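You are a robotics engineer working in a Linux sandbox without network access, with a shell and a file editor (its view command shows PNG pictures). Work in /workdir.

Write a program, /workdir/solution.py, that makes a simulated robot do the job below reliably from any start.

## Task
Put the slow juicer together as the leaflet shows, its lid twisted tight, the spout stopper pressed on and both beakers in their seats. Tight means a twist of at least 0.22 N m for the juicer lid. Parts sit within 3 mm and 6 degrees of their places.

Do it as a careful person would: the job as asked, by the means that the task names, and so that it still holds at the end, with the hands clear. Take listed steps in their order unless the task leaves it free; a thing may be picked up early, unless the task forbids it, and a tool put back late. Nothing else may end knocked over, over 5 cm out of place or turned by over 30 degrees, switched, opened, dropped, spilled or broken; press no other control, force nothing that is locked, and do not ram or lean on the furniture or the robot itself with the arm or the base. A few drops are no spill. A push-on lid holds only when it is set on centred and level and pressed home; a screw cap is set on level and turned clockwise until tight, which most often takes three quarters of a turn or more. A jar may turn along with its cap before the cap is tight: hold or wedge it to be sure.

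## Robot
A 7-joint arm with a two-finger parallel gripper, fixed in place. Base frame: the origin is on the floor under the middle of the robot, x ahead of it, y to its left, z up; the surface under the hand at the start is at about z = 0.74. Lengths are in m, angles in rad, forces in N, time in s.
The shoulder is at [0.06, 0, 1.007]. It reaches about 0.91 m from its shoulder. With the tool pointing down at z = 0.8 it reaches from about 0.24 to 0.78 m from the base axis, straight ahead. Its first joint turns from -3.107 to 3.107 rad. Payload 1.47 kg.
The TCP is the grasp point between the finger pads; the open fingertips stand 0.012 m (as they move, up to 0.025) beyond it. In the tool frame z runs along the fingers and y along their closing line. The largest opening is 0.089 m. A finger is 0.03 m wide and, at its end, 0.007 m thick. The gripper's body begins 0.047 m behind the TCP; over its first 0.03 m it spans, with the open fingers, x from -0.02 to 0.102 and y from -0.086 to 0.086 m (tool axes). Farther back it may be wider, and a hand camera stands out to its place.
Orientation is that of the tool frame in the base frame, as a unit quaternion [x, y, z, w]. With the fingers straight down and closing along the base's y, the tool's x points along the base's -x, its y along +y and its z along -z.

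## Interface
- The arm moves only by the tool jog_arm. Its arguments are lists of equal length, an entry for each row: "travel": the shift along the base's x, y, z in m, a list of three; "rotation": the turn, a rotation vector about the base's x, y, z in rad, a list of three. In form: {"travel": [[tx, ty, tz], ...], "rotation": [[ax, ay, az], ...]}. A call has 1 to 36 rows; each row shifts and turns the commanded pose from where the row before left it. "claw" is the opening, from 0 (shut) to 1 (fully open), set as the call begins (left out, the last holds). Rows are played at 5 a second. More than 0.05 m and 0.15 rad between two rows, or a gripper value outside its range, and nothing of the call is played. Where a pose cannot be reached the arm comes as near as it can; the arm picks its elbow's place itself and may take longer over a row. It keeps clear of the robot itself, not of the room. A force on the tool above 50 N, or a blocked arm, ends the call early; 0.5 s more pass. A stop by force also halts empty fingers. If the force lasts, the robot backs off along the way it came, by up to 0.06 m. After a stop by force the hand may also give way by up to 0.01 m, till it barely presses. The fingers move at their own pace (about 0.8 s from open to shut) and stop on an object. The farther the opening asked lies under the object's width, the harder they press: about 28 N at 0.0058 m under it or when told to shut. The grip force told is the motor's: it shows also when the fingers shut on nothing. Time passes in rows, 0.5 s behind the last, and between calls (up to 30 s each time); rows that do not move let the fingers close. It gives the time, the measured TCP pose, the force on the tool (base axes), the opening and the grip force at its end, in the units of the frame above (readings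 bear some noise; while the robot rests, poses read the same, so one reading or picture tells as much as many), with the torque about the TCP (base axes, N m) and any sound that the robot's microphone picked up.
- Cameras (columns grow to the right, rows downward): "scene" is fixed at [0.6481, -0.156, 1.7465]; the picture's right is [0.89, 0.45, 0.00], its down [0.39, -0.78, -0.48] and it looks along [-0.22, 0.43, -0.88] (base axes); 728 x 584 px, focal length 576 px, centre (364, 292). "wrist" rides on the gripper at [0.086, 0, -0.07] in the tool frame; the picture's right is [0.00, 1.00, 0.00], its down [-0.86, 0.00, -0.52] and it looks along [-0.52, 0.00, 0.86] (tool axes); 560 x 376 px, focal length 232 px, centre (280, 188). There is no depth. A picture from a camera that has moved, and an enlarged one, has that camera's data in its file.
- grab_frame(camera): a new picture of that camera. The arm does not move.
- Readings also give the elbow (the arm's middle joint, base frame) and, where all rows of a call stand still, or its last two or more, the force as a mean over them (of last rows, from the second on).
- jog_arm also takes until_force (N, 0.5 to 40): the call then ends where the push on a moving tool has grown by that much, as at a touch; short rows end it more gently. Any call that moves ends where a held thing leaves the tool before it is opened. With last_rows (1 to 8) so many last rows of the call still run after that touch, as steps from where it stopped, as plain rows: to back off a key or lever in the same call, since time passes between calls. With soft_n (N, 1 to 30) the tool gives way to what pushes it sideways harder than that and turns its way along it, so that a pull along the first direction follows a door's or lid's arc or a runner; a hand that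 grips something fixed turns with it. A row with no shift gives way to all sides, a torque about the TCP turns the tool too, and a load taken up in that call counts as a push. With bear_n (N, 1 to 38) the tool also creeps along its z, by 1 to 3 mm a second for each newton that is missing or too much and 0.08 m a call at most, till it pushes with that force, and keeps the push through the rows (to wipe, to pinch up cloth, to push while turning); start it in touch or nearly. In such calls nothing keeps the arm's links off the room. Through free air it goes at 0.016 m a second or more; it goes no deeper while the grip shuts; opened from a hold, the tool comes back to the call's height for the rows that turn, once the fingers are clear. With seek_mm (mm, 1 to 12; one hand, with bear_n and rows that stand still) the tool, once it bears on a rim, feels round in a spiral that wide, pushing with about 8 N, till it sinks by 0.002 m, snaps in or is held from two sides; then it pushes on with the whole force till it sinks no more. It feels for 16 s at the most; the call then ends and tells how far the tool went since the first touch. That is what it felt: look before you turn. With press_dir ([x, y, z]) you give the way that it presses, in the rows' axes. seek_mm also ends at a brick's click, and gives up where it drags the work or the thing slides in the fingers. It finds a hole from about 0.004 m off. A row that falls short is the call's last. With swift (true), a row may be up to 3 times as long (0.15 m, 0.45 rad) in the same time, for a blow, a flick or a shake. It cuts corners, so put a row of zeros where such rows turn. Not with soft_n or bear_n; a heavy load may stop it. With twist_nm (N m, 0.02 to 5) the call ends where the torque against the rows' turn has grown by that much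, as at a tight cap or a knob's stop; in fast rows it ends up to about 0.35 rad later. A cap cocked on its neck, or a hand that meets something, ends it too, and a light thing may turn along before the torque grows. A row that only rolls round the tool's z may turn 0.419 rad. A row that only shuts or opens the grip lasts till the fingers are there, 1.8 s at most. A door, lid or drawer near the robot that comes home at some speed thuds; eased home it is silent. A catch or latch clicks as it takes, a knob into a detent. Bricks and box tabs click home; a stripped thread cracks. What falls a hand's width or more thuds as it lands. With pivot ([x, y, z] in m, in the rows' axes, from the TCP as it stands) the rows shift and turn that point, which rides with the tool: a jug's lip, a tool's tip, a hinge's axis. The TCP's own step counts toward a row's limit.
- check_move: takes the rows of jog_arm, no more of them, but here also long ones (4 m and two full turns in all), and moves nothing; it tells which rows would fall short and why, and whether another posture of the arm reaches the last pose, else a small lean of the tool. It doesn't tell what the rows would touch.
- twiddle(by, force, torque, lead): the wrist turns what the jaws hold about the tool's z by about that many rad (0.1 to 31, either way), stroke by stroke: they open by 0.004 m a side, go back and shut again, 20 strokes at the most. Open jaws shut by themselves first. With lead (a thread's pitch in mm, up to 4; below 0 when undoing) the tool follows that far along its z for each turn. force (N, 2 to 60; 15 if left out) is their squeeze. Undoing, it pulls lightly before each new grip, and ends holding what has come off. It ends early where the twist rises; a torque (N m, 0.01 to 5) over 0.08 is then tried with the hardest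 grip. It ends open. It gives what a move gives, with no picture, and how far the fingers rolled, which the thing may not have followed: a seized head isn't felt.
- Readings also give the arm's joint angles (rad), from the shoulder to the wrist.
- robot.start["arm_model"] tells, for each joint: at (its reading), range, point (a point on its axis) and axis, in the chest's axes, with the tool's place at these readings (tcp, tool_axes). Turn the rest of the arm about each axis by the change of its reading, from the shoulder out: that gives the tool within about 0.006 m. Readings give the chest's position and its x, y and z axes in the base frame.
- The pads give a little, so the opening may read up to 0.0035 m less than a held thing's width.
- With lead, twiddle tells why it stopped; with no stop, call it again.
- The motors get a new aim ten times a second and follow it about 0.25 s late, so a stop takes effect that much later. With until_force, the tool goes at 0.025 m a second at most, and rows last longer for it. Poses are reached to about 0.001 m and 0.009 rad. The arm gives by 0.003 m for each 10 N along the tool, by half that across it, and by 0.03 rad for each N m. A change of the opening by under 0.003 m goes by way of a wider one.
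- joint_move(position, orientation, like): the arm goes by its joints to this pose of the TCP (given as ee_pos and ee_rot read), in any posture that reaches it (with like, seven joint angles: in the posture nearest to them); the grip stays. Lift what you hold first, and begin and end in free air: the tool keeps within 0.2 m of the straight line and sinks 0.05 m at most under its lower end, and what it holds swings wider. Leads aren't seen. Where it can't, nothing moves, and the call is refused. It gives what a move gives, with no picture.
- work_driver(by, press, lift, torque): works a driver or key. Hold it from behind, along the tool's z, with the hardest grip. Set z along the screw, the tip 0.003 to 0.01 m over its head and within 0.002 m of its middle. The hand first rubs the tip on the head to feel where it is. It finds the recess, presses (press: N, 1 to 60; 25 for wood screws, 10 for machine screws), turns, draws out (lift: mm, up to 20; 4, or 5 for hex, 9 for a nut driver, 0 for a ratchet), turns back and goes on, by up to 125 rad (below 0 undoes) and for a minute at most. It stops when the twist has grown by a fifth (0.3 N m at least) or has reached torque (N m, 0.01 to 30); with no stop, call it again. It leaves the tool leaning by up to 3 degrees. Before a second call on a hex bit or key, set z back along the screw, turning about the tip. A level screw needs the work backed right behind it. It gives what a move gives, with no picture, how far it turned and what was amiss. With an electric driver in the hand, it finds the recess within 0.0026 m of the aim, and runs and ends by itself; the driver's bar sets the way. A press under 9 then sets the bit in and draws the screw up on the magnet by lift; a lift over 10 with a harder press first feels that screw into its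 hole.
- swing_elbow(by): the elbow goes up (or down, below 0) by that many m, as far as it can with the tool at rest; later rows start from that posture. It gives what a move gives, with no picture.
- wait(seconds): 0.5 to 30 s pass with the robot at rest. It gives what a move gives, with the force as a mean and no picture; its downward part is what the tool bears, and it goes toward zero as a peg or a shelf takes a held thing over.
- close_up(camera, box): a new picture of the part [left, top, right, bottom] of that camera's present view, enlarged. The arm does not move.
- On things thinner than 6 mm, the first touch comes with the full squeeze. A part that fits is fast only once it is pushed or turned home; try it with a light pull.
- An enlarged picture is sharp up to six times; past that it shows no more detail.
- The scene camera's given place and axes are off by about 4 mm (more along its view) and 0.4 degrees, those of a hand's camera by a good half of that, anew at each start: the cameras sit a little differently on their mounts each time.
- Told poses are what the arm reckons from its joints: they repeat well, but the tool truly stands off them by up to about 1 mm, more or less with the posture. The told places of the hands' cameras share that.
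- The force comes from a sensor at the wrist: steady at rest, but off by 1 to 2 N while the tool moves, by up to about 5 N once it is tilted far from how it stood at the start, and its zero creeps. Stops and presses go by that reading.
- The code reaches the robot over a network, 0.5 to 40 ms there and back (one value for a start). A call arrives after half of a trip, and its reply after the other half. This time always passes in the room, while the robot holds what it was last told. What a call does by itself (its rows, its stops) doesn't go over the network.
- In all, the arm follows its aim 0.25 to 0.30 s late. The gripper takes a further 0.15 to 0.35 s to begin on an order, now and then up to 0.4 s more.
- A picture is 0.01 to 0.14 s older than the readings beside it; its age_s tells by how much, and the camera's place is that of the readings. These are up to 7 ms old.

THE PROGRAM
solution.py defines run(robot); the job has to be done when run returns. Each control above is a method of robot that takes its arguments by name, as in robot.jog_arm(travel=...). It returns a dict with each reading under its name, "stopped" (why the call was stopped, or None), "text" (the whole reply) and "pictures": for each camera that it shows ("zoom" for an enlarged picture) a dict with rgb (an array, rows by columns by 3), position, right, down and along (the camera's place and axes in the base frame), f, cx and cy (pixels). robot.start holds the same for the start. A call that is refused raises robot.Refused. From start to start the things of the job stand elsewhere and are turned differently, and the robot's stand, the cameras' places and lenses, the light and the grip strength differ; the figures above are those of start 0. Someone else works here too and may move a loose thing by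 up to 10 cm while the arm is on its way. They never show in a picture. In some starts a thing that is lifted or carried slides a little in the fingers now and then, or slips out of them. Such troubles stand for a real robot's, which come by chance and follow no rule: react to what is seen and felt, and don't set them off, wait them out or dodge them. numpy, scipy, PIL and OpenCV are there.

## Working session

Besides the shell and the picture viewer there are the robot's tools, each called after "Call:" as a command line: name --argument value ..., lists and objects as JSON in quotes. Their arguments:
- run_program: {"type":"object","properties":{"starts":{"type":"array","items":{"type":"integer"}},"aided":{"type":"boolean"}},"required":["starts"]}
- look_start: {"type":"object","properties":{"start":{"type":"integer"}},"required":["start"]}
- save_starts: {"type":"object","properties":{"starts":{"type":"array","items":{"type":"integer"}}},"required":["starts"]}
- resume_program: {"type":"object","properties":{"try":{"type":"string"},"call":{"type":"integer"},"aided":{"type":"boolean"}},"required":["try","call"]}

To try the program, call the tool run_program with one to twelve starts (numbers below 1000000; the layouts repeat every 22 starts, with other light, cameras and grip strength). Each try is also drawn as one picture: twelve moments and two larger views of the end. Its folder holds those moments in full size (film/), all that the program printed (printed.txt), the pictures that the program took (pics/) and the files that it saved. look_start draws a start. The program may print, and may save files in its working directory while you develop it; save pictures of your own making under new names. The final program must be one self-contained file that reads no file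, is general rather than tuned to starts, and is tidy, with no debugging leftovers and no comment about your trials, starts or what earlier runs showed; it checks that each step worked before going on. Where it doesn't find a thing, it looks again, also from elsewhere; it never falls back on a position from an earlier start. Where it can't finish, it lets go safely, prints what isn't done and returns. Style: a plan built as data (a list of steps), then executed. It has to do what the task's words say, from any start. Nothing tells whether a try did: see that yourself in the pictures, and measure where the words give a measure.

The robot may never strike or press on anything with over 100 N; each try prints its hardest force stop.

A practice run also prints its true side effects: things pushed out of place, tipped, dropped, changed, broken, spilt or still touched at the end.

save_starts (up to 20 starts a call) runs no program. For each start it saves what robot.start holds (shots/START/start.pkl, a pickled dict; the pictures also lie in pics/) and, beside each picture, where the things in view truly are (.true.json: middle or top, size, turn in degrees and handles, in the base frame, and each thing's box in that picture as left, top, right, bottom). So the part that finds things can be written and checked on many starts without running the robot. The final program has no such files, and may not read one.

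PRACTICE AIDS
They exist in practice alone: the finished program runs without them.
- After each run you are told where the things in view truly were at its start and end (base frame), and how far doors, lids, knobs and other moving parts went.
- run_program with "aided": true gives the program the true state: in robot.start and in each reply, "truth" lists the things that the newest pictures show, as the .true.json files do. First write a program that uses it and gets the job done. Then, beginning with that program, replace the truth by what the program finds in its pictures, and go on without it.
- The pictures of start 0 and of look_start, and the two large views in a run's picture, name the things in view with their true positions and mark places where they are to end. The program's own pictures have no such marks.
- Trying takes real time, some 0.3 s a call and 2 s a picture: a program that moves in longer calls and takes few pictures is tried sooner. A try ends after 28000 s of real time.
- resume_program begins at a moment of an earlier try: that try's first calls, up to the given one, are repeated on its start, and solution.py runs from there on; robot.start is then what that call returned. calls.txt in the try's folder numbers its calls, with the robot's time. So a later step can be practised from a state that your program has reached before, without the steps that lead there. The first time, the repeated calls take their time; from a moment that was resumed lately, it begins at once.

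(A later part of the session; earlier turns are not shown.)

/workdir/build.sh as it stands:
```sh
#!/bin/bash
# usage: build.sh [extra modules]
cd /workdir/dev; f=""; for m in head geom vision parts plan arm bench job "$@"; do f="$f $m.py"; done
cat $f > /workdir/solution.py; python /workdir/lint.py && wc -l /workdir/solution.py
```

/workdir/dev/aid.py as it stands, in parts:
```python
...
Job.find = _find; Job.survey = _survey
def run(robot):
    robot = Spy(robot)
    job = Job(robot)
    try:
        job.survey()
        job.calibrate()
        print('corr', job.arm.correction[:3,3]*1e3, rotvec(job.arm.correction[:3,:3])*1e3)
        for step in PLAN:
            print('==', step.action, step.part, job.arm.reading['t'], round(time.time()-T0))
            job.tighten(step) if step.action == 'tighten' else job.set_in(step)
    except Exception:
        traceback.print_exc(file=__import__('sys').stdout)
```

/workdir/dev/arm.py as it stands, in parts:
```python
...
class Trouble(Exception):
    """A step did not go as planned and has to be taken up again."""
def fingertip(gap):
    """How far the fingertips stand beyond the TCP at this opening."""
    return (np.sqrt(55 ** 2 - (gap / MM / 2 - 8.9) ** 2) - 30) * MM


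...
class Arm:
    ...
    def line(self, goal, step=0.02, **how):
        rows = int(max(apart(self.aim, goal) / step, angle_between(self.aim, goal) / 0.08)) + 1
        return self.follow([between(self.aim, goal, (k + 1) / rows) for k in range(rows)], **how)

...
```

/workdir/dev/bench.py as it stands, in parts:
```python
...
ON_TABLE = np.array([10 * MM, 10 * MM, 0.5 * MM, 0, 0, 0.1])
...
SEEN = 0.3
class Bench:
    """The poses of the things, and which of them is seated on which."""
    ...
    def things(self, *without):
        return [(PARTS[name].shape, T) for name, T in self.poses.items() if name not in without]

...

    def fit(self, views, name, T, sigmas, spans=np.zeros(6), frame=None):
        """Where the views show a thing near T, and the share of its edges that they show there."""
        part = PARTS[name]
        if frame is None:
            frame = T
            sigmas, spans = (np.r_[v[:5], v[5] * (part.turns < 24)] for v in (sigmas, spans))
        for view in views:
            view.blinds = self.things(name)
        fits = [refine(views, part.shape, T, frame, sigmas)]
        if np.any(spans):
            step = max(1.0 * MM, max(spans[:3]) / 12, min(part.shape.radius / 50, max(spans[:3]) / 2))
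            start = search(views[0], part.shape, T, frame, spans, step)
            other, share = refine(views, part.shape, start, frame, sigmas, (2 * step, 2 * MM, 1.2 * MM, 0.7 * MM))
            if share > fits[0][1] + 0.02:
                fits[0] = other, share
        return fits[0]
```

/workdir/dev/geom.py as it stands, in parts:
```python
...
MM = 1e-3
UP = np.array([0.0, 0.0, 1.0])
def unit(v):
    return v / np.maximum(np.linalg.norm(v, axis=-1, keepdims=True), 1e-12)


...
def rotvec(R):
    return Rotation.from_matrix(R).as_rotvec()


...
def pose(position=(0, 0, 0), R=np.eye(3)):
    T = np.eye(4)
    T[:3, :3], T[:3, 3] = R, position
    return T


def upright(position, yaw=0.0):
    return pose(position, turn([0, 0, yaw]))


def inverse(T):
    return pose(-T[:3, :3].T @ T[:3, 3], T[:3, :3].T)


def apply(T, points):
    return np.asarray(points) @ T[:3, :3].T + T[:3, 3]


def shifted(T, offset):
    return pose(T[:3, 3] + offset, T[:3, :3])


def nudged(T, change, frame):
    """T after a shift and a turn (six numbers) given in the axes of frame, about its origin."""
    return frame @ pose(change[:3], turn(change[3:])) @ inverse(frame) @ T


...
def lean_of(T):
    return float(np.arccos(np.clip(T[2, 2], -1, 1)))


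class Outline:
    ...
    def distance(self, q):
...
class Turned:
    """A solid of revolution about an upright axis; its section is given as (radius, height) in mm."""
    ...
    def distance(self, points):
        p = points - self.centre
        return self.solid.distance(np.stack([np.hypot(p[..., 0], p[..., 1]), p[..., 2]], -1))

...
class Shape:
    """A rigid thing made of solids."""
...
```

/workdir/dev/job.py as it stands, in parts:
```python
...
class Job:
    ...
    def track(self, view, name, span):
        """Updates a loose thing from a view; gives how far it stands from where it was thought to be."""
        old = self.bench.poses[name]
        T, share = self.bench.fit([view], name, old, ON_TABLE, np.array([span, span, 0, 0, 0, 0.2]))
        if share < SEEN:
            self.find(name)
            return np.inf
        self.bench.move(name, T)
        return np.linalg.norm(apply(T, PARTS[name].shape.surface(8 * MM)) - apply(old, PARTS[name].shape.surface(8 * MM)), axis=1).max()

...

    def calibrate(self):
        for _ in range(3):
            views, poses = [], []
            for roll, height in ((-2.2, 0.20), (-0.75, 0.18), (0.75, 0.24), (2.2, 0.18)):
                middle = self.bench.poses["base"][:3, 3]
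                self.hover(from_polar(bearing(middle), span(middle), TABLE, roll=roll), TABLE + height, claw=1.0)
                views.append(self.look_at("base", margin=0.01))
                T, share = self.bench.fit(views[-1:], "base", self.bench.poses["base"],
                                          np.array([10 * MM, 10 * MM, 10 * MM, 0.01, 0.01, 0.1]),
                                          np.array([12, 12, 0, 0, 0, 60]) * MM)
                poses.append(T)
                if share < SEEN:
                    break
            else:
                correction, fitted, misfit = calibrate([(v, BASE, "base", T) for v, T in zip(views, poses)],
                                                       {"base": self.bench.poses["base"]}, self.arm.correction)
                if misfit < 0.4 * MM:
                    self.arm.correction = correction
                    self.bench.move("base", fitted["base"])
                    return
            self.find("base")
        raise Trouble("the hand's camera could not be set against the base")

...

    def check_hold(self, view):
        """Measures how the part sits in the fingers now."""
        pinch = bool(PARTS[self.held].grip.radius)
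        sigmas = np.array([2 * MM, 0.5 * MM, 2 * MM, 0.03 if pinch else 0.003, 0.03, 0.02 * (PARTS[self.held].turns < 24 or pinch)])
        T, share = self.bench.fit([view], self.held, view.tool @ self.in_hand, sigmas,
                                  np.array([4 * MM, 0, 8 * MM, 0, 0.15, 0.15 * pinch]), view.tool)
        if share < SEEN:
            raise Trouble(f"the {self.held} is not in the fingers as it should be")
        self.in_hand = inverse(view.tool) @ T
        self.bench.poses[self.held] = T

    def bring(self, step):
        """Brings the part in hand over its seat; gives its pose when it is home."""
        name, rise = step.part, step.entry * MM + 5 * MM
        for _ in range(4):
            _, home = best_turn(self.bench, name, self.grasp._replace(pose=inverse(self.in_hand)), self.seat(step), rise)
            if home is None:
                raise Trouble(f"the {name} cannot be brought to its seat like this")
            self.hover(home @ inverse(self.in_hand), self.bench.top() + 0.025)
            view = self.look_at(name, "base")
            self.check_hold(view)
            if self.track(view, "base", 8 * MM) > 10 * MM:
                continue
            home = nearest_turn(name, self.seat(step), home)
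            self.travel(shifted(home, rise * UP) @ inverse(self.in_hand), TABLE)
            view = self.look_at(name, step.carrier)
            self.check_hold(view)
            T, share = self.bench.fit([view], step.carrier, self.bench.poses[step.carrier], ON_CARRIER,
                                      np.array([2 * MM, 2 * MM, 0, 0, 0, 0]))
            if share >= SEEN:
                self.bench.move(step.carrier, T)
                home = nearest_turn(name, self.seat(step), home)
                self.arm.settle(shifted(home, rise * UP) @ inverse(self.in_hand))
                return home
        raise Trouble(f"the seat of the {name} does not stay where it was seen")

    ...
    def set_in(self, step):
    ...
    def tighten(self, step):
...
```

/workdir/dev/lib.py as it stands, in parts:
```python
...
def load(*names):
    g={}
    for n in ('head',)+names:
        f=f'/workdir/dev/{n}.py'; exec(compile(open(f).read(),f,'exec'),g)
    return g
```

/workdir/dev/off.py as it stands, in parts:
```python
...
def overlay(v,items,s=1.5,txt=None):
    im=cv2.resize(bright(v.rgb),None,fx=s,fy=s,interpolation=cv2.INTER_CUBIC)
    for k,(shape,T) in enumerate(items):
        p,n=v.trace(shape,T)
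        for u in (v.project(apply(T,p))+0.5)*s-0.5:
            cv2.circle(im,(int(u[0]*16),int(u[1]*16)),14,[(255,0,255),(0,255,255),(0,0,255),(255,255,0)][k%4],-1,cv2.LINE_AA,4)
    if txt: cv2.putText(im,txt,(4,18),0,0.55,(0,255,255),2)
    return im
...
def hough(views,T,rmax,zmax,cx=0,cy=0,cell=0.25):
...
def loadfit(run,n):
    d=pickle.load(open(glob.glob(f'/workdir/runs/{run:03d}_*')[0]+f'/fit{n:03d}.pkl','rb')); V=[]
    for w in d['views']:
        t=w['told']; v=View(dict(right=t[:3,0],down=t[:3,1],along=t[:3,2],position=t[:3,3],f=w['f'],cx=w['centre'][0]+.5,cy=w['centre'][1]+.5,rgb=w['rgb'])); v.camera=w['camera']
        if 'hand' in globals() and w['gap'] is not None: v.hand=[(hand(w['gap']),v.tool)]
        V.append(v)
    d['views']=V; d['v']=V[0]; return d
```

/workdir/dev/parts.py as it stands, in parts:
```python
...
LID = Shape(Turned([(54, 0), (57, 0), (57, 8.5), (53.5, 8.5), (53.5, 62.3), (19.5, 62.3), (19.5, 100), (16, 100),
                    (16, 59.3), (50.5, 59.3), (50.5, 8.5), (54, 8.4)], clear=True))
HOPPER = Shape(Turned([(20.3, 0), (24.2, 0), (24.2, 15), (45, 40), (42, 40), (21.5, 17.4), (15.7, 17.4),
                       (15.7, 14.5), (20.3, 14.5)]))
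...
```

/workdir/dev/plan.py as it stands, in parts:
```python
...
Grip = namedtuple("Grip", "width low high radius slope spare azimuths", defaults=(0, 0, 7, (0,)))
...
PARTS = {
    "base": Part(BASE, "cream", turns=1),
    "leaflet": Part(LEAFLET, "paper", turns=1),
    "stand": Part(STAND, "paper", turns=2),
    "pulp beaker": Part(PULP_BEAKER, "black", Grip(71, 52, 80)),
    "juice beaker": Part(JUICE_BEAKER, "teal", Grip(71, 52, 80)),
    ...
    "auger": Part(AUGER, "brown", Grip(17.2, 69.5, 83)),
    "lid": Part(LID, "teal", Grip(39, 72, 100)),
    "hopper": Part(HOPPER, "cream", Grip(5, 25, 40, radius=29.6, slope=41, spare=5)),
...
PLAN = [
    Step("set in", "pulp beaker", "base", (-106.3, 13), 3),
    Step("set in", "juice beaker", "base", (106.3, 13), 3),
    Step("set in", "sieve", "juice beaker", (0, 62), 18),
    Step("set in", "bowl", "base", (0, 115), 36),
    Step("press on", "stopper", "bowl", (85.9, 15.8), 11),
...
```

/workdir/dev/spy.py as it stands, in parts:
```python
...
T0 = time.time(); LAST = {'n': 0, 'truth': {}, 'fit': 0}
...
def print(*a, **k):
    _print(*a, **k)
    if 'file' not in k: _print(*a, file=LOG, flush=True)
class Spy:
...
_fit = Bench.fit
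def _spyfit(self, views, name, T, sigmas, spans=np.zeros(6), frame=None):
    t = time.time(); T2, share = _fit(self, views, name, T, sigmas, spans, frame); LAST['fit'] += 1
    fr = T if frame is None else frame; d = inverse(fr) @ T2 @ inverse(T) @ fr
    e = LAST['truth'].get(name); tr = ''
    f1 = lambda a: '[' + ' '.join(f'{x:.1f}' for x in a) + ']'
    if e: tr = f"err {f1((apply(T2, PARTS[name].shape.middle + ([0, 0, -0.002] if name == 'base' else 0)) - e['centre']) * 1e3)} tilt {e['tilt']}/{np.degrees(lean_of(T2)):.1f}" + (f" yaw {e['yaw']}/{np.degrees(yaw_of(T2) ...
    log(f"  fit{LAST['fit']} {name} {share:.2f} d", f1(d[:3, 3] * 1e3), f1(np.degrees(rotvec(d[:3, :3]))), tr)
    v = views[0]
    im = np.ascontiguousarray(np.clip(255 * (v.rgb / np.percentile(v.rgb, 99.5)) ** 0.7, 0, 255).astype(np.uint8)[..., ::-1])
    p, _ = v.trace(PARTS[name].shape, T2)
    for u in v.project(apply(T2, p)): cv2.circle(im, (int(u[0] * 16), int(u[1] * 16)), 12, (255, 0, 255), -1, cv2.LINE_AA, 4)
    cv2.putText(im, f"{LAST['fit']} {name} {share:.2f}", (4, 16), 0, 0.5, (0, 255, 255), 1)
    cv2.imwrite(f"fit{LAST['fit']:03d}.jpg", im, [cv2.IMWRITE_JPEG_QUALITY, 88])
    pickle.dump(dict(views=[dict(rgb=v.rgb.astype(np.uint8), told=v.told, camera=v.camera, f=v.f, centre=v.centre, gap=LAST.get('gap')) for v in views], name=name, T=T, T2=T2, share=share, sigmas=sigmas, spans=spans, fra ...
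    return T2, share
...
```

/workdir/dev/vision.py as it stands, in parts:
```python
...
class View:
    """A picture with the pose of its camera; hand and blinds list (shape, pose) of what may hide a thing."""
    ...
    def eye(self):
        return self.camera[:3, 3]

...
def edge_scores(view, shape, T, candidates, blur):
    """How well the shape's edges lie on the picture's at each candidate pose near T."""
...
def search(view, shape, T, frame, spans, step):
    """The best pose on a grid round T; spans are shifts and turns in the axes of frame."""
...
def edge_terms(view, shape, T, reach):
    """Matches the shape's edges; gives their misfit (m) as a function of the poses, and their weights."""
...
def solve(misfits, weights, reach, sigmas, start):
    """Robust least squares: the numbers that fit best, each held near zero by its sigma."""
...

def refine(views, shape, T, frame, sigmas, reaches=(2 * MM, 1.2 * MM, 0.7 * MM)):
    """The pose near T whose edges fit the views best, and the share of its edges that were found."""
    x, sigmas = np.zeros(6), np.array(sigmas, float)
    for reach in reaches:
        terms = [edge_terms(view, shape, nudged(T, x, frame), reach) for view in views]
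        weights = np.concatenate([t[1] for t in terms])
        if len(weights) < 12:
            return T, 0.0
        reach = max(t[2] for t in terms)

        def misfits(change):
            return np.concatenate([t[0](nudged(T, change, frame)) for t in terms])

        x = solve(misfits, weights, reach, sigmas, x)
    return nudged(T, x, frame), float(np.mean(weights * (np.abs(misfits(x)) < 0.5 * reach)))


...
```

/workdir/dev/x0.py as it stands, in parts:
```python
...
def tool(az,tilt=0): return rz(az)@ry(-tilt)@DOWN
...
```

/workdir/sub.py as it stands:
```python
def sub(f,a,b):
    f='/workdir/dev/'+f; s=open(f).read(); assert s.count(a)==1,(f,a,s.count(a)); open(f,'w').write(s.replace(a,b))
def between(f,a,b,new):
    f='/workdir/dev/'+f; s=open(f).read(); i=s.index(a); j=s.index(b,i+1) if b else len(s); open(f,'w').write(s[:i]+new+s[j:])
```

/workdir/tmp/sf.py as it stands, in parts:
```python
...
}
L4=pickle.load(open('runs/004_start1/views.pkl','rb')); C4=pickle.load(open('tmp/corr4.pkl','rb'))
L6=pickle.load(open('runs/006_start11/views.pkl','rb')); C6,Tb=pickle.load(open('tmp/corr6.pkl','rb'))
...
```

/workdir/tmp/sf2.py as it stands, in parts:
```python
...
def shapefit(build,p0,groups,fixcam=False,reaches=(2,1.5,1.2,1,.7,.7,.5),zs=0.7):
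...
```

View /workdir/tmp/a.png

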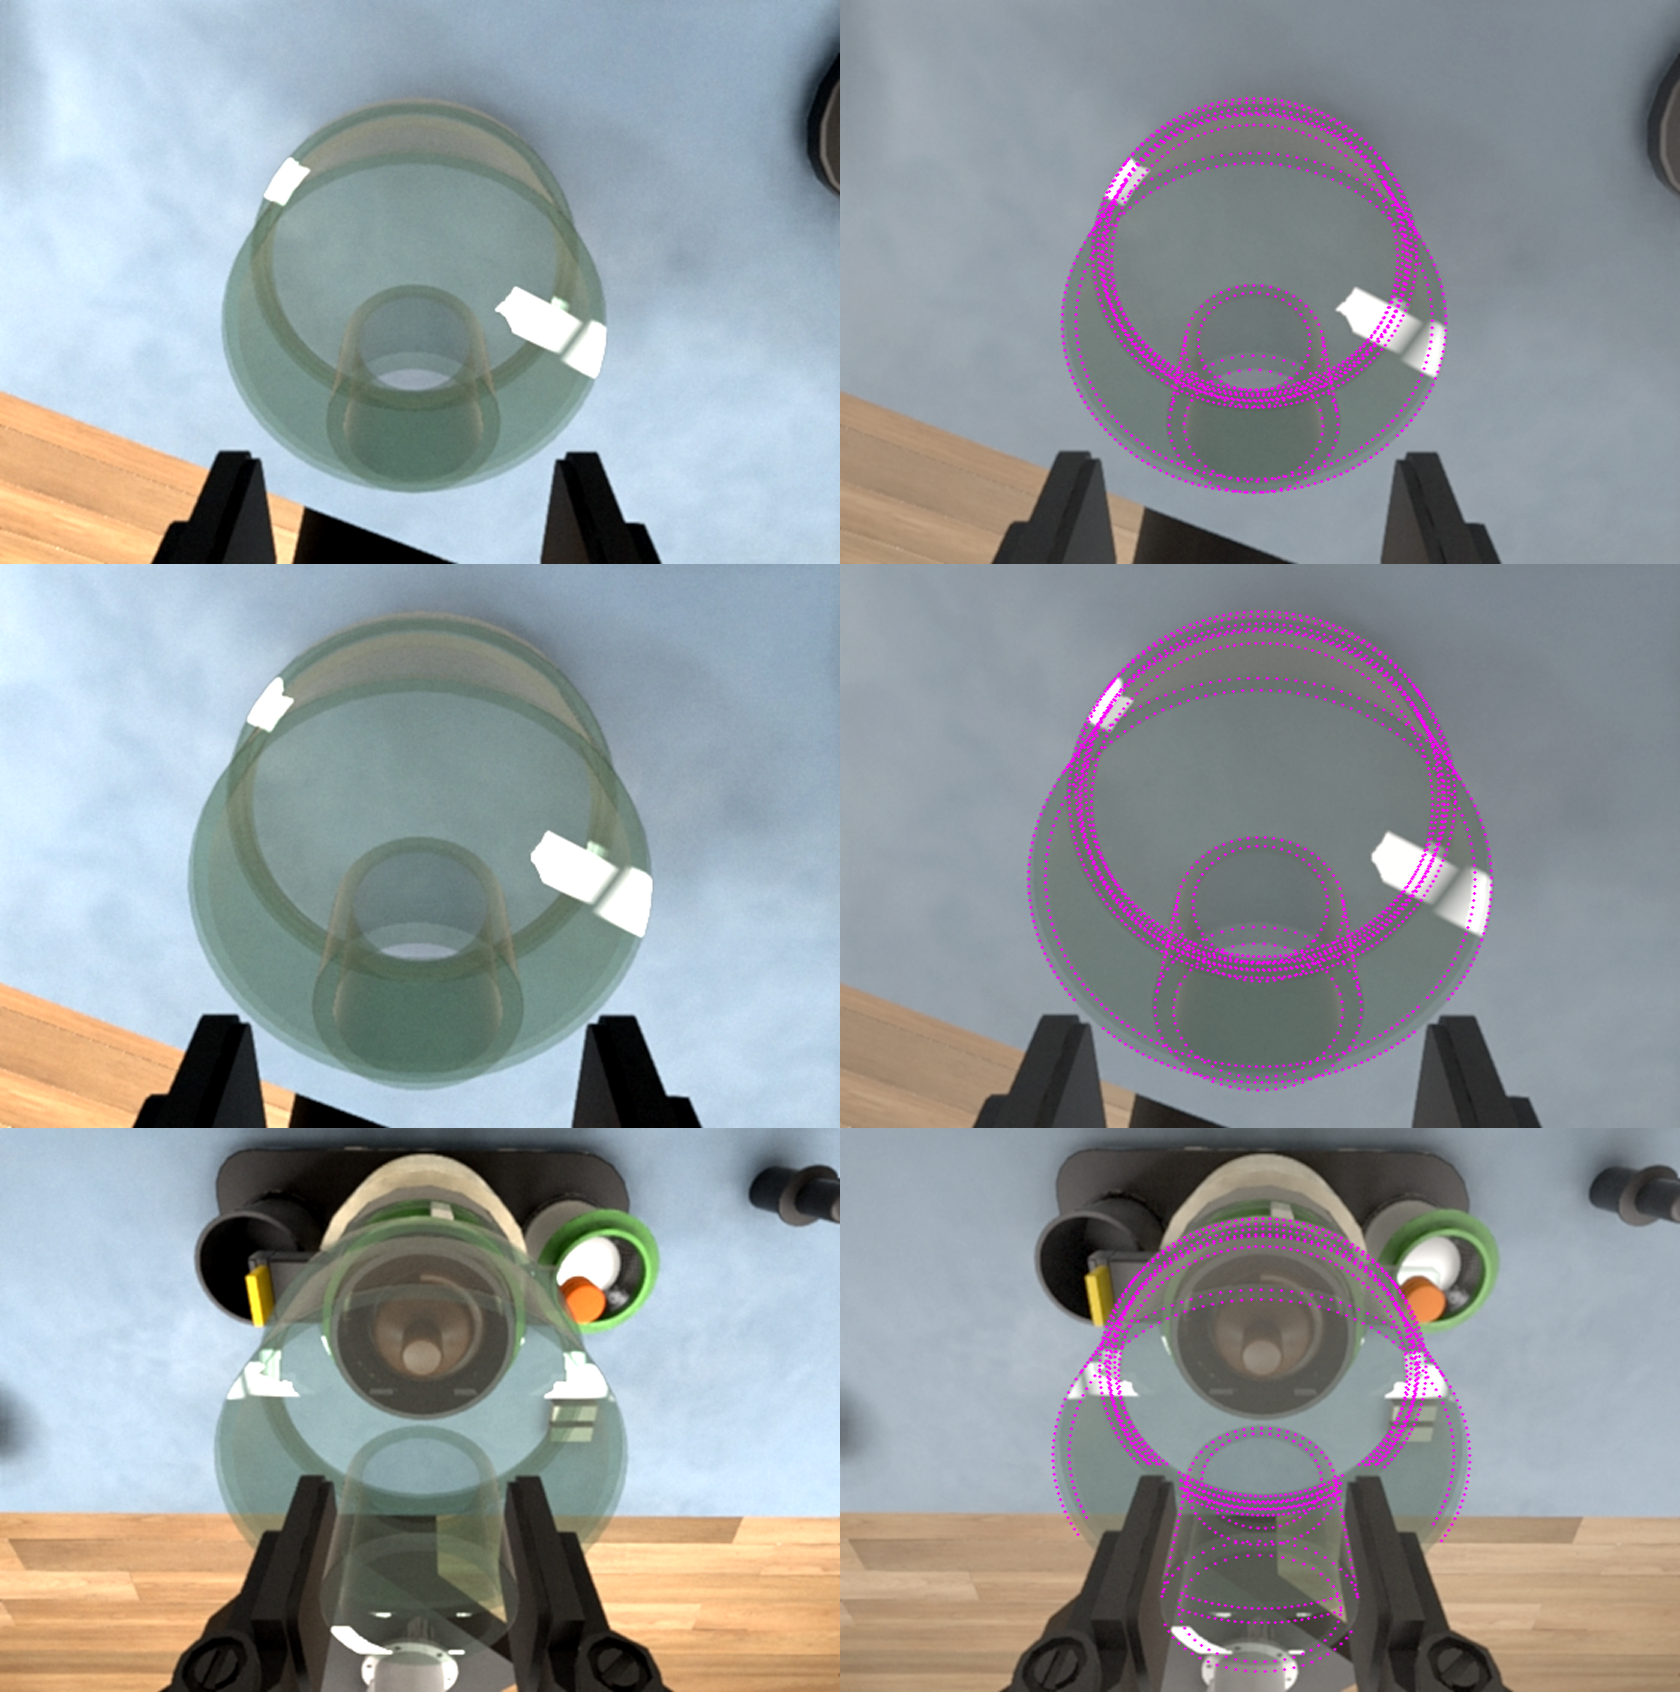

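```bash
cd /workdir; cat dev/lib.py; cat > tmp/t.py <<'E'
exec(open('/workdir/tmp/sf2.py').read())
import matplotlib; matplotlib.use('Agg'); import matplotlib.pyplot as plt
d=loadfit(12,85); e=d['truth']['lid']; print(e)
V=[loadfit(12,n)['v'] for n in (85,86)]
T=loadfit(12,86)['T2'].copy(); T[2,3]=.74
fig,ax=plt.subplots(1,2,figsize=(14,10))
r,z,H=hough(V,T,62,105)
ax[0].imshow(H,origin='lower',extent=[r[0]*1e3,r[-1]*1e3,z[0]*1e3,z[-1]*1e3]); p=LID.solids[0].outline.points*1e3; ax[0].plot(*p.T,'r.',ms=3)
P=pickle.load(open('runs/004_start1/views.pkl','rb')); print(type(P),len(P),type(P[0]))
C=pickle.load(open('tmp/corr4.pkl','rb')); print(type(C))
plt.savefig('tmp/a.png',dpi=80)
E
python tmp/t.py; sed -n 1,30p tmp/sf.py
```

```text
import os,sys,pickle,json,glob
def load(*names):
    g={}
    for n in ('head',)+names:
        f=f'/workdir/dev/{n}.py'; exec(compile(open(f).read(),f,'exec'),g)
    return g
exec(open('/workdir/dev/off.py').read())
def arc(r,a,b,n,c=(0,0)): return [(c[0]+r*np.cos(t),c[1]+r*np.sin(t)) for t in np.radians(np.linspace(a,b,n+1))]
def base(p):
    plate=arc(p['c1'],0,90,3,(152-p['c1'],64-p['c1']))+arc(p['c2'],90,180,4,(-152+p['c2'],64-p['c2']))
    plate+= [(x,-y) for x,y in plate[::-1]]
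    col=arc(p['ro'],p['a0'],p['a1'],8)+arc(p['ri'],p['a1'],p['a0'],8)
    return Shape(Prism(plate,0,p['t']),Turned([(0,p['t']),(p['r0'],p['t']),(p['r1'],p['h']),(0,p['h'])]),
      Turned([(0,p['h']),(p['sp'],p['h']),(p['sp'],151),(0,151)]),
      Prism(col,p['h'],p['ch']),Prism([(x,-y) for x,y in col[::-1]],p['h'],p['ch']),
      ring(p['si'],p['so'],p['t'],p['sh'],x=p['sx']),ring(p['si'],p['so'],p['t'],p['sh'],x=-p['sx']))
def bowl(p):
    S=[Turned([(0,0),(p['r0'],0),(53,55),(p['ri'],55),(p['ri0'],p['fl']),(0,p['fl'])],clear=True),ring(p['hi'],p['ho'],p['fl'],p['hh']),
       block(p['ox'],p['ox1'],-p['ow'],p['ow'],0,p['oh']), block(p['sx0'],p['sx'],-p['sw'],p['sw'],0,p['sh'],clear=True),
       Turned([(0,p['sh']),(p['nr'],p['sh']),(p['nr'],p['nh']),(0,p['nh'])],x=p['nx'])]
    for s in (1,-1):
        S+=[block(p['lx1'],p['ox'],*sorted((s*p['ry'],s*p['rw'])),0,p['rh']),block(p['lx'],p['lx1'],*sorted((s*p['ly'],s*p['rw'])),0,p['rh'])]
    return Shape(*S)
M={
 'base':(base,dict(c1=38,c2=30,ro=61,ri=53.7,a0=13.5,a1=160.5,t=10,r0=60,r1=60,h=115,sp=5,ch=124,si=34,so=37,sh=14,sx=106.5)),
 'bowl':(bowl,dict(r0=52.5,ri=50,ri0=49.5,fl=4,hi=7,ho=9.6,hh=19,ox=-83.5,ox1=-51.5,ow=16.5,oh=20,sx0=50,sx=98,sw=11.5,sh=16,nr=5.5,nh=26,nx=87,lx=-93,lx1=-89.8,ry=13.8,rw=17,ly=9,rh=22.5)),
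 'jb':(lambda p:Shape(Turned([(0,0),(p['r0'],0),(36,80),(p['ri'],80),(p['ri0'],p['f']),(0,p['f'])],clear=True)),dict(r0=32,ri=33.5,ri0=29.5,f=3.5)),
 'pb':(lambda p:Shape(Turned([(0,0),(p['r0'],0),(36,80),(p['ri'],80),(29.5,3),(0,3)])),dict(r0=32,ri=33.5)),
 'sieve':(lambda p:Shape(Turned([(0,0),(20,0),(27,p['z0']),(38,p['z0']),(38,p['z1']),(p['ro'],p['z1']),(p['ro'],31),(p['ri'],31),(p['ri'],p['z2']),(p['rb'],p['zb']),(0,p['zb'])])),dict(z0=19,z1=22.5,ro=30,ri=27,z2=21,rb=18,zb=2)),
 'cage':(lambda p:Shape(ring(p['ti'],p['to'],p['tz'],66),ring(p['bi'],p['bo'],0,p['bz'])),dict(ti=43,to=47,tz=57,bi=37.5,bo=47,bz=4)),
 'bas':(lambda p:Shape(Turned([(17,0),(p['r0'],0),(p['r1'],p['z1']),(p['r2'],p['z1']),(p['r3'],82),(p['ri'],82),(p['ri2'],p['z1']),(p['ri2']-1,p['z1']),(p['r0']-3,4),(17,4)])),dict(r0=29.6,r1=38.5,r2=40,r3=41,z1=62,ri=37.5,ri2=37.5)),
 'aug':(lambda p:Shape(Turned([(0,0),(p['r0'],0),(p['r1'],p['z1']),(p['k'],p['z2']),(p['k'],82.5),(p['k']-1.5,84),(0,84)])),dict(r0=19,r1=22,z1=58.5,z2=67,k=8.5)),
 'hop':(lambda p:Shape(Turned([(20,0),(p['n'],0),(p['n'],14),(45,40),(p['ri'],40),(p['l'],p['lz']),(p['h'],p['lz']),(p['h'],p['hz']),(20,p['hz'])])),dict(n=24,ri=42,l=21.5,lz=17.5,h=15.8,hz=14)),
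 'push':(lambda p:Shape(Turned([(0,0),(p['r0']-1.5,0),(p['r0'],1.5),(p['r0'],p['z0']),(19,p['z0']),(19,p['z1']),(p['k'],p['z1']),(p['k'],84),(p['k']-2,86),(0,86)])),dict(r0=14.5,z0=45,z1=48.5,k=11)),
 'stop':(lambda p:Shape(Turned([(0,0),(p['r'],0),(p['r'],p['z']),(p['r']-1.3,20),(0,20)])),dict(r=10.5,z=18.7)),
 'ring':(lambda p:Shape(ring(p['ri'],p['ro'],0,p['z'])),dict(ri=10.5,ro=16,z=12)),Traceback (most recent call last):
  File "/workdir/tmp/t.py", line 2, in <module>
    import matplotlib; matplotlib.use('Agg'); import matplotlib.pyplot as plt
    ^^^^^^^^^^^^^^^^^
ModuleNotFoundError: No module named 'matplotlib'
```

```bash
cd /workdir; sed -n 30,70p tmp/sf.py | cut -c1-260; cat > tmp/t.py <<'E'
exec(open('/workdir/tmp/sf2.py').read())
d=loadfit(12,85); e=d['truth']['lid']; print(e)
V=[loadfit(12,n)['v'] for n in (85,86)]
T=loadfit(12,86)['T2'].copy(); T[2,3]=.74
r,z,H=hough(V,T,62,105)
im=cv2.applyColorMap(np.uint8(np.clip(H/H.max(),0,1)*255)[::-1],cv2.COLORMAP_VIRIDIS); im=cv2.resize(im,None,fx=2.5,fy=2.5)
for p in LID.solids[0].outline.points*1e3: cv2.circle(im,(int((p[0]-1)*10),int(im.shape[0]-(p[1]+3)*10)),3,(0,0,255),-1)
cv2.imwrite('tmp/a.png',im)
E
python tmp/t.py
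```

```text
 'ring':(lambda p:Shape(ring(p['ri'],p['ro'],0,p['z'])),dict(ri=10.5,ro=16,z=12)),
 'lid':(lambda p:Shape(Turned([(54,0),(57,0),(57,p['sk']),(p['r'],p['sk']),(p['r'],p['z']),(p['co'],p['z']),(p['co'],100),(p['ci'],100),(p['ci'],p['z']-3),(p['r']-3,p['z']-3),(p['r']-3,p['sk']),(54,p['sk']-.1)],clear=True)),dict(sk=9,r=53.5,z=62,co=19,ci=16)),
}
L4=pickle.load(open('runs/004_start1/views.pkl','rb')); C4=pickle.load(open('tmp/corr4.pkl','rb'))
L6=pickle.load(open('runs/006_start11/views.pkl','rb')); C6,Tb=pickle.load(open('tmp/corr6.pkl','rb'))
def g4(a,n=4): return [View(l['pic'],C4) for l in L4[a:a+n]]
def U(x,y,a=0): return upright([x+.0005,y+.0007,0.74],np.radians(a))
D={'base':[(g4(0,6),U(.444,.395,-40))],'bowl':[([View(l['pic'],C6) for l in L6[5:]],Tb@upright([0,0,0],np.radians(-60))),(g4(18),U(.248,.619,-51))],
 'jb':[(g4(6),U(.143,.738))],'pb':[(g4(10),U(.518,.111))],'sieve':[(g4(14),U(.26,.358))],'ring':[(g4(26),U(.678,.315))],'cage':[(g4(30),U(.783,.26))],'bas':[(g4(34),U(.6,.203))],
 'aug':[(g4(38),U(.562,.002))],'hop':[(g4(42),U(.063,.597))],'push':[(g4(46),U(.798,.097))],'stop':[(g4(50),U(.457,.56))],'lid':[(g4(54),U(.164,.477))]}
L5=pickle.load(open('runs/005_start5/views.pkl','rb'))
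def cal(L,its):
    S=[];P={}
    for k,T,ix in its:
        sh=M[k][0](M[k][1]); P[k]=T
        for i in ix:
            v=View(L[i]['pic']); T2=search(v,sh,T,T,[.012,.012,.006,0,0,0],.001); T2,q=refine([v],sh,T2,T2,[.01,.01,.01,0,0,0]); S.append((v,sh,k,T2))
    C,P,m=calibrate(S,P,np.eye(4)); print('cal',C[:3,3]*1e3,rotvec(C[:3,:3])*1e3,m*1e3); return C,P
C5,P5=cal(L5,[('ring',U(.543,.05),(0,1,2)),('hop',U(.069,.63),(3,4,5,10,11))])
C6,P6=cal(L6,[('ring',U(.346,.201),(0,1)),('hop',U(.066,.527),(2,3,4)),('bowl',D['bowl'][0][1],(5,6,7,8))])
D['bowl'][0]=([View(l['pic'],C6) for l in L6[5:]],P6['bowl'])
for k,a,xy in (('lid',8,(.122,.436)),('hop',10,(.069,.63)),('sieve',12,(.218,.332)),('aug',14,(.435,.051)),('push',16,(.405,.157)),('stop',18,(.294,.259))):
    vs=[View(l['pic'],C5) for l in L5[a:a+2]]; sh=M[k][0](M[k][1]); T=U(*xy); T=search(vs[0],sh,T,T,[.003,.003,0,0,0,0],.0005); D[k].append((vs,T))
def raw(s,eye,step):
    return s.edges(eye,step)[0]
ims=[]
for k in sys.argv[1:]:
    build,p0=M[k]; p=dict(p0); names=list(p); data=[list(d) for d in D[k]]
    for reach in (2,1.5,1.2,1,.7,.7,.5):
        s=build(p); alt=[[build({**p,n:p[n]+d}) for d in (.02,-.02)] for n in names]
        J=[];R=[];W=[]
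        for j,(vs,T) in enumerate(data):
            for v in vs:
                eye=apply(inverse(T),v.eye); step=1.5*MM; allp=raw(s,eye,step); pts,nn=v.trace(s,T,step)
                from scipy.spatial import cKDTree
                sc=v.scale(apply(T,s.middle)); u=v.project(apply(T,pts)); found,sure=v.match(u,nn,max(reach*MM*sc,1.5))
                res=lambda P,TT=T: np.sum((v.project(apply(TT,P))-found)*nn,1)/sc*1e3
                r=res(pts); Jv=np.zeros((len(r),len(names)+3*len(data)))
                for i,(a,b) in enumerate(alt):
                    q=raw(a,eye,step); d,ix=cKDTree(q).query(pts); Jv[:,i]=np.where(d<0.06*MM,res(q[ix])-r,0)/.02
                for i,ax in enumerate((0,1,5)):
{'name': 'juicer lid', 'centre': [0.189, 0.434, 0.79], 'size': [0.114, 0.114, 0.1], 'yaw': -47.0, 'tilt': 0, 'foot_top_z': [0.74, 0.84]}
```

View /workdir/tmp/a.png

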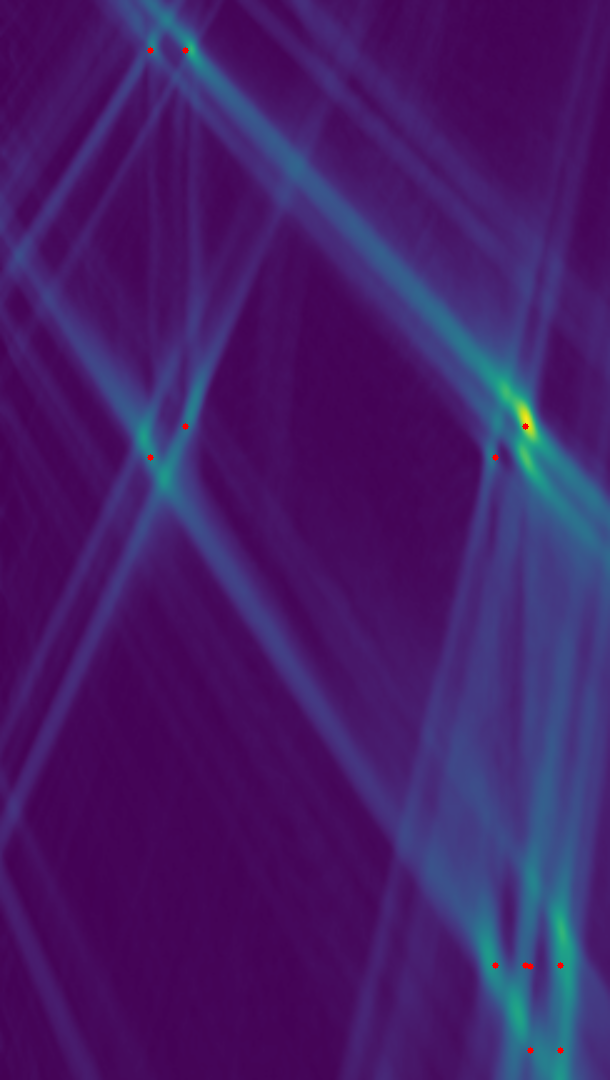

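```bash
cd /workdir; cat > tmp/t.py <<'E'
exec(open('/workdir/tmp/sf2.py').read())
L4=pickle.load(open('runs/004_start1/views.pkl','rb')); C4=pickle.load(open('tmp/corr4.pkl','rb'))
def U(x,y,a=0): return upright([x+.0005,y+.0007,0.74],np.radians(a))
b=lambda p:Shape(Turned([(0,0),(57,0),(57,p['sk']),(p['r'],p['sk']),(p['r'],p['z']),(p['co'],p['z']),(p['co'],100),(p['ci'],100),(p['ci'],p['zi']),(0,p['zi'])],clear=True))
p0=dict(sk=12,r=53.5,z=63,co=20,ci=16,zi=60)
d=loadfit(12,86); T=d['T2'].copy(); T[2,3]=.74
G=[dict(views=[View(l['pic'],C4) for l in L4[54:58]],T=U(.164,.477),C=C4),dict(views=[loadfit(12,n)['v'] for n in (85,86)],T=T,C=inverse(d['v'].told)@d['v'].camera)]
p=shapefit(b,p0,G,fixcam=True,zs=0.3)
S=b(p)
for g in G:
    for v in g['views']:
        T,q=refine([v],S,g['T'],g['T'],ON_TABLE*[1,1,1,1,1,0]); T1,q1=refine([v],LID,g['T'],g['T'],ON_TABLE*[1,1,1,1,1,0]); print((T-g['T'])[:3,3]*1e3,round(q,2),(T1-g['T'])[:3,3]*1e3,round(q1,2))
d=loadfit(12,87); T,q=refine(d['views'],S,d['T'],d['frame'],d['sigmas']); print(q,(T[:3,3]+[0,0,.05]-d['truth']['lid']['centre'])*1e3)
E
python tmp/t.py
```

```text
sk=11.9(42) r=53.5(179) z=62.8(101) co=20.0(377) ci=16.0(197) zi=59.4(15) med 0.24
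  T [164.05 477.04 740.11] 0.0 C [0.28 2.4  3.83] [ 1.13  0.66 -1.81]
  T [188.94 433.06 740.08] -47.0 C [ 1.4  -0.53  1.09] [-2.89 -0.39 -0.46]
[-0.   -0.02 -0.13] 0.5 [-0.02 -0.05  0.17] 0.32
[ 0.11 -0.32 -0.35] 0.49 [ 0.13 -0.26 -0.07] 0.35
[ 0.44  0.47 -0.38] 0.52 [0.3  0.37 0.03] 0.36
[-0.45  0.08 -0.11] 0.52 [-0.45  0.1   0.06] 0.33
[-0.06 -0.03  0.13] 0.54 [-0.1  -0.25  0.32] 0.33
[ 0.05  0.04 -0.08] 0.55 [ 0.04 -0.08  0.19] 0.32
0.284096360206604 [ 0.05 -1.1   3.49]
```

```bash
cd /workdir; python - <<'E'
from sub import *
between('parts.py','LID = ','HOPPER =','''LID = Shape(Turned([(0, 0), (57, 0), (57, 12), (53.5, 12), (53.5, 62.8), (20, 62.8), (20, 100), (16, 100),
                    (16, 59.5), (0, 59.5)], clear=True))
''')
sub('plan.py','Grip(39, 72, 100)','Grip(40, 72, 100)')
between('vision.py','def refine(','def calibrate(','''def refine(view, shape, T, frame, sigmas, reaches=(2 * MM, 1.2 * MM, 0.7 * MM)):
    """The pose near T whose edges fit the view best, and the share of its edges that were found.

    The shape may look a little larger or smaller than it is, so its size says little about its distance.
    """
    x, sigmas = np.zeros(7), np.r_[sigmas, 0.2 * MM / shape.radius]

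    def placed(numbers):
        return nudged(T, numbers[:6], frame) @ pose(-numbers[6] * shape.middle, (1 + numbers[6]) * np.eye(3))

    for reach in reaches:
        misfit, weights, reach = edge_terms(view, shape, placed(np.r_[x[:6], 0]), reach)
        if len(weights) < 12:
            return T, 0.0
        x = solve(lambda numbers: misfit(placed(numbers)), weights, reach, sigmas, x)
    return nudged(T, x[:6], frame), float(np.mean(weights * (np.abs(misfit(placed(x))) < 0.5 * reach)))


''')
between('bench.py','    def fit(',None,'''    def fit(self, view, name, T, sigmas, spans=np.zeros(6), frame=None):
        """Where the view shows a thing near T, and the share of its edges that it shows there."""
        part = PARTS[name]
        if frame is None:
            frame = T
            sigmas, spans = (np.r_[v[:5], v[5] * (part.turns < 24)] for v in (sigmas, spans))
        view.blinds = self.things(name)
        best = refine(view, part.shape, T, frame, sigmas)
        if np.any(spans):
            step = max(1.0 * MM, max(spans[:3]) / 12, min(part.shape.radius / 50, max(spans[:3]) / 2))
            start = search(view, part.shape, T, frame, spans, step)
            other = refine(view, part.shape, start, frame, sigmas, (2 * step, 2 * MM, 1.2 * MM, 0.7 * MM))
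            if other[1] > best[1] + 0.02:
                best = other
        return best
''')
s=open('dev/job.py').read()
s=s.replace('fit([view],','fit(view,').replace('fit(views[-1:],','fit(views[-1],')
open('dev/job.py','w').write(s)
between('job.py','    def check_hold(','    def bring(','''    def check_hold(self, view):
        """Measures how the part sits in the fingers now: it slides downward and swings about their closing line."""
        part, closing = PARTS[self.held], view.tool[:3, 1]
        level = unit(np.cross(UP, closing))
        frame = pose(apply(view.tool, [0, 0, fingertip(self.arm.gap) - self.grasp.depth / 2]),
                     np.c_[level, closing, np.cross(level, closing)])
        pinch = bool(part.grip.radius)
        sigmas = np.array([0.7 * MM, 0.5 * MM, 3 * MM, 0.03 if pinch else 0.003, 0.03, 0.02 * (part.turns < 24 or pinch)])
        T, share = self.bench.fit(view, self.held, view.tool @ self.in_hand, sigmas,
                                  np.array([2 * MM, 0, 10 * MM, 0, 0.15, 0.15 * pinch]), frame)
        if share < 0.6 * SEEN:
            raise Trouble(f"the {self.held} is not in the fingers as it should be")
        self.in_hand = inverse(view.tool) @ T
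        self.bench.poses[self.held] = T

''')
sub('job.py','np.array([2 * MM, 2 * MM, 0, 0, 0, 0]))\n            if share >= SEEN','np.array([2 * MM, 2 * MM, 0, 0, 0, 0.05]))\n            if share >= SEEN')
s=open('dev/spy.py').read()
s=s.replace('def _spyfit(self, views, name','def _spyfit(self, view, name').replace('_fit(self, views, name, T, sigmas, spans, frame); ','_fit(self, view, name, T, sigmas, spans, frame); views = [view]; ')
open('dev/spy.py','w').write(s)
between('aid.py','def run(robot):',None,'''def run(robot):
    robot = Spy(robot); first = 0
    if RESUME:
        robot.start = {**robot.wait(seconds=0.5), 'pictures': robot.grab_frame(camera='wrist')['pictures']}
    job = Job(robot)
    try:
        if RESUME:
            st = pickle.load(open(RESUME, 'rb')); first = st['step']; LAST['n'] += st['n']
            job.arm.correction, job.bench.poses, job.bench.carriers = st['corr'], st['poses'], st['carriers']
        else:
            job.survey()
            job.calibrate()
        print('corr', job.arm.correction[:3,3]*1e3, rotvec(job.arm.correction[:3,:3])*1e3)
        for k, step in list(enumerate(PLAN))[first:LASTSTEP]:
            print('==', k, step.action, step.part, 'call', LAST['n'], job.arm.reading['t'], round(time.time()-T0))
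            pickle.dump(dict(step=k, n=LAST['n'], corr=job.arm.correction, poses=job.bench.poses, carriers=job.bench.carriers), open(f'state{k}.pkl', 'wb'))
            job.tighten(step) if step.action == 'tighten' else job.set_in(step)
        job.arm.line(shifted(job.arm.aim, 0.03 * UP))
    except Exception:
        traceback.print_exc(file=__import__('sys').stdout)
RESUME = '/workdir/tmp/st12.pkl'; LASTSTEP = 99
''')
E
cat > tmp/t.py <<'E'
exec(open('/workdir/tmp/sf2.py').read())
d=loadfit(12,85); v=d['v']
car={s.part:s.carrier for s in PLAN[:10]}
pickle.dump(dict(step=10,n=270,corr=inverse(v.told)@v.camera,poses=d['poses'],carriers=car),open('tmp/st12.pkl','wb'))
# re-run all old fits with the new refine
for n in range(5,88):
    d=loadfit(12,n); b=Bench(); b.poses=d['poses']
    if d['frame'] is None: continue
    v=d['v']; tool=v.tool; closing=tool[:3,1]; level=unit(np.cross(UP,closing)); fr=pose(apply(tool,[0,0,.015]),np.c_[level,closing,np.cross(level,closing)])
    sg=d['sigmas'].copy(); sg[0]=.7e-3; sg[2]=3e-3; sp=d['spans'].copy(); sp[0]=.002; sp[2]=.01
    T,q=b.fit(v,d['name'],d['T'],sg,sp,fr); e=d['truth'].get(d['name'])
    if e: print(n,d['name'],round(d['share'],2),round(q,2),(apply(d['T2'],PARTS[d['name']].shape.middle)-e['centre'])*1e3,(apply(T,PARTS[d['name']].shape.middle)-e['centre'])*1e3)
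E
python tmp/t.py; ./build.sh spy aid
```

```text
7 pulp beaker 0.69 0.68 [ 0.23 -0.99  0.09] [ 0.23 -0.98  0.1 ]
9 pulp beaker 0.78 0.79 [ 0.24 -0.32  0.86] [ 0.28 -0.41  0.79]
14 juice beaker 0.57 0.57 [-0.28 -1.1   0.26] [-0.3  -1.09  0.25]
16 juice beaker 0.56 0.55 [ 0.14 -0.57  0.08] [ 0.11 -0.56  0.05]
21 sieve 0.75 0.75 [-0.44 -1.02  0.23] [-0.44 -1.03  0.23]
23 sieve 0.76 0.76 [-0.2  -0.68  0.26] [-0.29 -0.65  0.16]
28 bowl 0.44 0.43 [ 0.17 -1.44 -0.18] [ 0.15 -1.48 -0.21]
30 bowl 0.48 0.49 [-0.04 -1.41 -0.32] [-0.03 -1.42 -0.32]
35 stopper 0.77 0.79 [-0.56  0.03 -0.95] [-0.66  0.18 -1.08]
37 stopper 0.87 0.88 [-0.34 -0.33 -0.65] [-0.43 -0.23 -0.76]
42 gate 0.97 0.97 [ 0.83 -1.53 -0.06] [ 0.58 -1.27  0.49]
44 gate 0.92 0.9 [ 0.39 -1.69 -0.24] [ 0.52 -1.84 -0.52]
46 gate 0.95 0.97 [ 1.32 -2.03 -0.32] [ 1.19 -1.89 -0.04]
48 gate 0.91 0.91 [ 0.54 -1.57  0.71] [ 0.67 -1.69  0.45]
50 gate 0.95 0.97 [ 0.74 -2.08 -0.  ] [ 0.61 -1.95  0.26]
52 gate 0.91 0.91 [ 0.9  -1.04  0.02] [ 1.04 -1.19 -0.26]
57 ring 0.66 0.71 [-0.33 -1.43 -0.88] [-0.85 -2.03 -1.87]
59 ring 0.76 0.75 [-1.45 -1.44 -0.91] [-1.26 -1.25 -0.64]
64 cage 0.66 0.65 [-0.78 -0.64 -0.04] [-0.83 -0.64 -0.15]
66 cage 0.66 0.66 [-0.53 -0.9   0.09] [-0.54 -0.91  0.08]
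73 basket 0.56 0.56 [ 0.39 -1.13  0.89] [ 0.41 -1.1   0.92]
75 basket 0.54 0.54 [ 0.68 -0.35  0.06] [ 0.7  -0.32  0.1 ]
80 auger 0.5 0.51 [1.02 0.87 0.25] [0.95 0.78 0.03]
82 auger 0.48 0.48 [0.49 0.92 0.09] [ 0.44  0.85 -0.08]
87 lid 0.22 0.35 [-0.34 -1.57  2.26] [-0.85 -1.87 -3.76]
1197 /workdir/solution.py
```

```bash
cd /workdir; cat > tmp/t.py <<'E'
exec(open('/workdir/tmp/sf2.py').read())
d=loadfit(12,87); b=Bench(); b.poses=d['poses']
v=d['v']; tool=v.tool; closing=tool[:3,1]; level=unit(np.cross(UP,closing)); fr=pose(apply(tool,[0,0,.015]),np.c_[level,closing,np.cross(level,closing)])
sg=d['sigmas'].copy(); sg[0]=.7e-3; sg[2]=3e-3; v.blinds=b.things('lid'); ims=[]
print(d['truth']['lid'], d['T'][:3,3])
for dz in (-6,-4,-2,0,2,4):
    T0=shifted(d['T'],dz*MM*UP); T,q=refine(v,LID,T0,fr,sg); print(dz,round(q,2),(inverse(fr)@T@inverse(d['T'])@fr)[:3,3]*1e3,np.degrees(lean_of(T)).round(1), edge_scores(v,LID,T,T[None],0))
    if dz in(-6,2): ims.append(overlay(v,[(LID,T)],1.7))
cv2.imwrite('tmp/a.png',np.hstack(ims))
E
python tmp/t.py
```

```text
{'name': 'juicer lid', 'centre': [0.463, 0.379, 1.031], 'size': [0.114, 0.114, 0.1], 'yaw': -73.0, 'tilt': 0, 'foot_top_z': [0.981, 1.082]} [0.46 0.38 0.98]
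-6 0.36 [-0.18 -0.02  6.53] 0.3 [0.26]
-4 0.35 [ 0.14 -0.06  3.84] 0.3 [0.25]
-2 0.43 [-0.38 -0.05  2.63] 0.4 [0.27]
0 0.29 [ 0.28 -0.02 -0.31] 0.1 [0.19]
2 0.28 [-0.01 -0.01 -1.64] 0.6 [0.17]
4 0.23 [-0.3  -0.09 -3.57] 1.0 [0.14]
```

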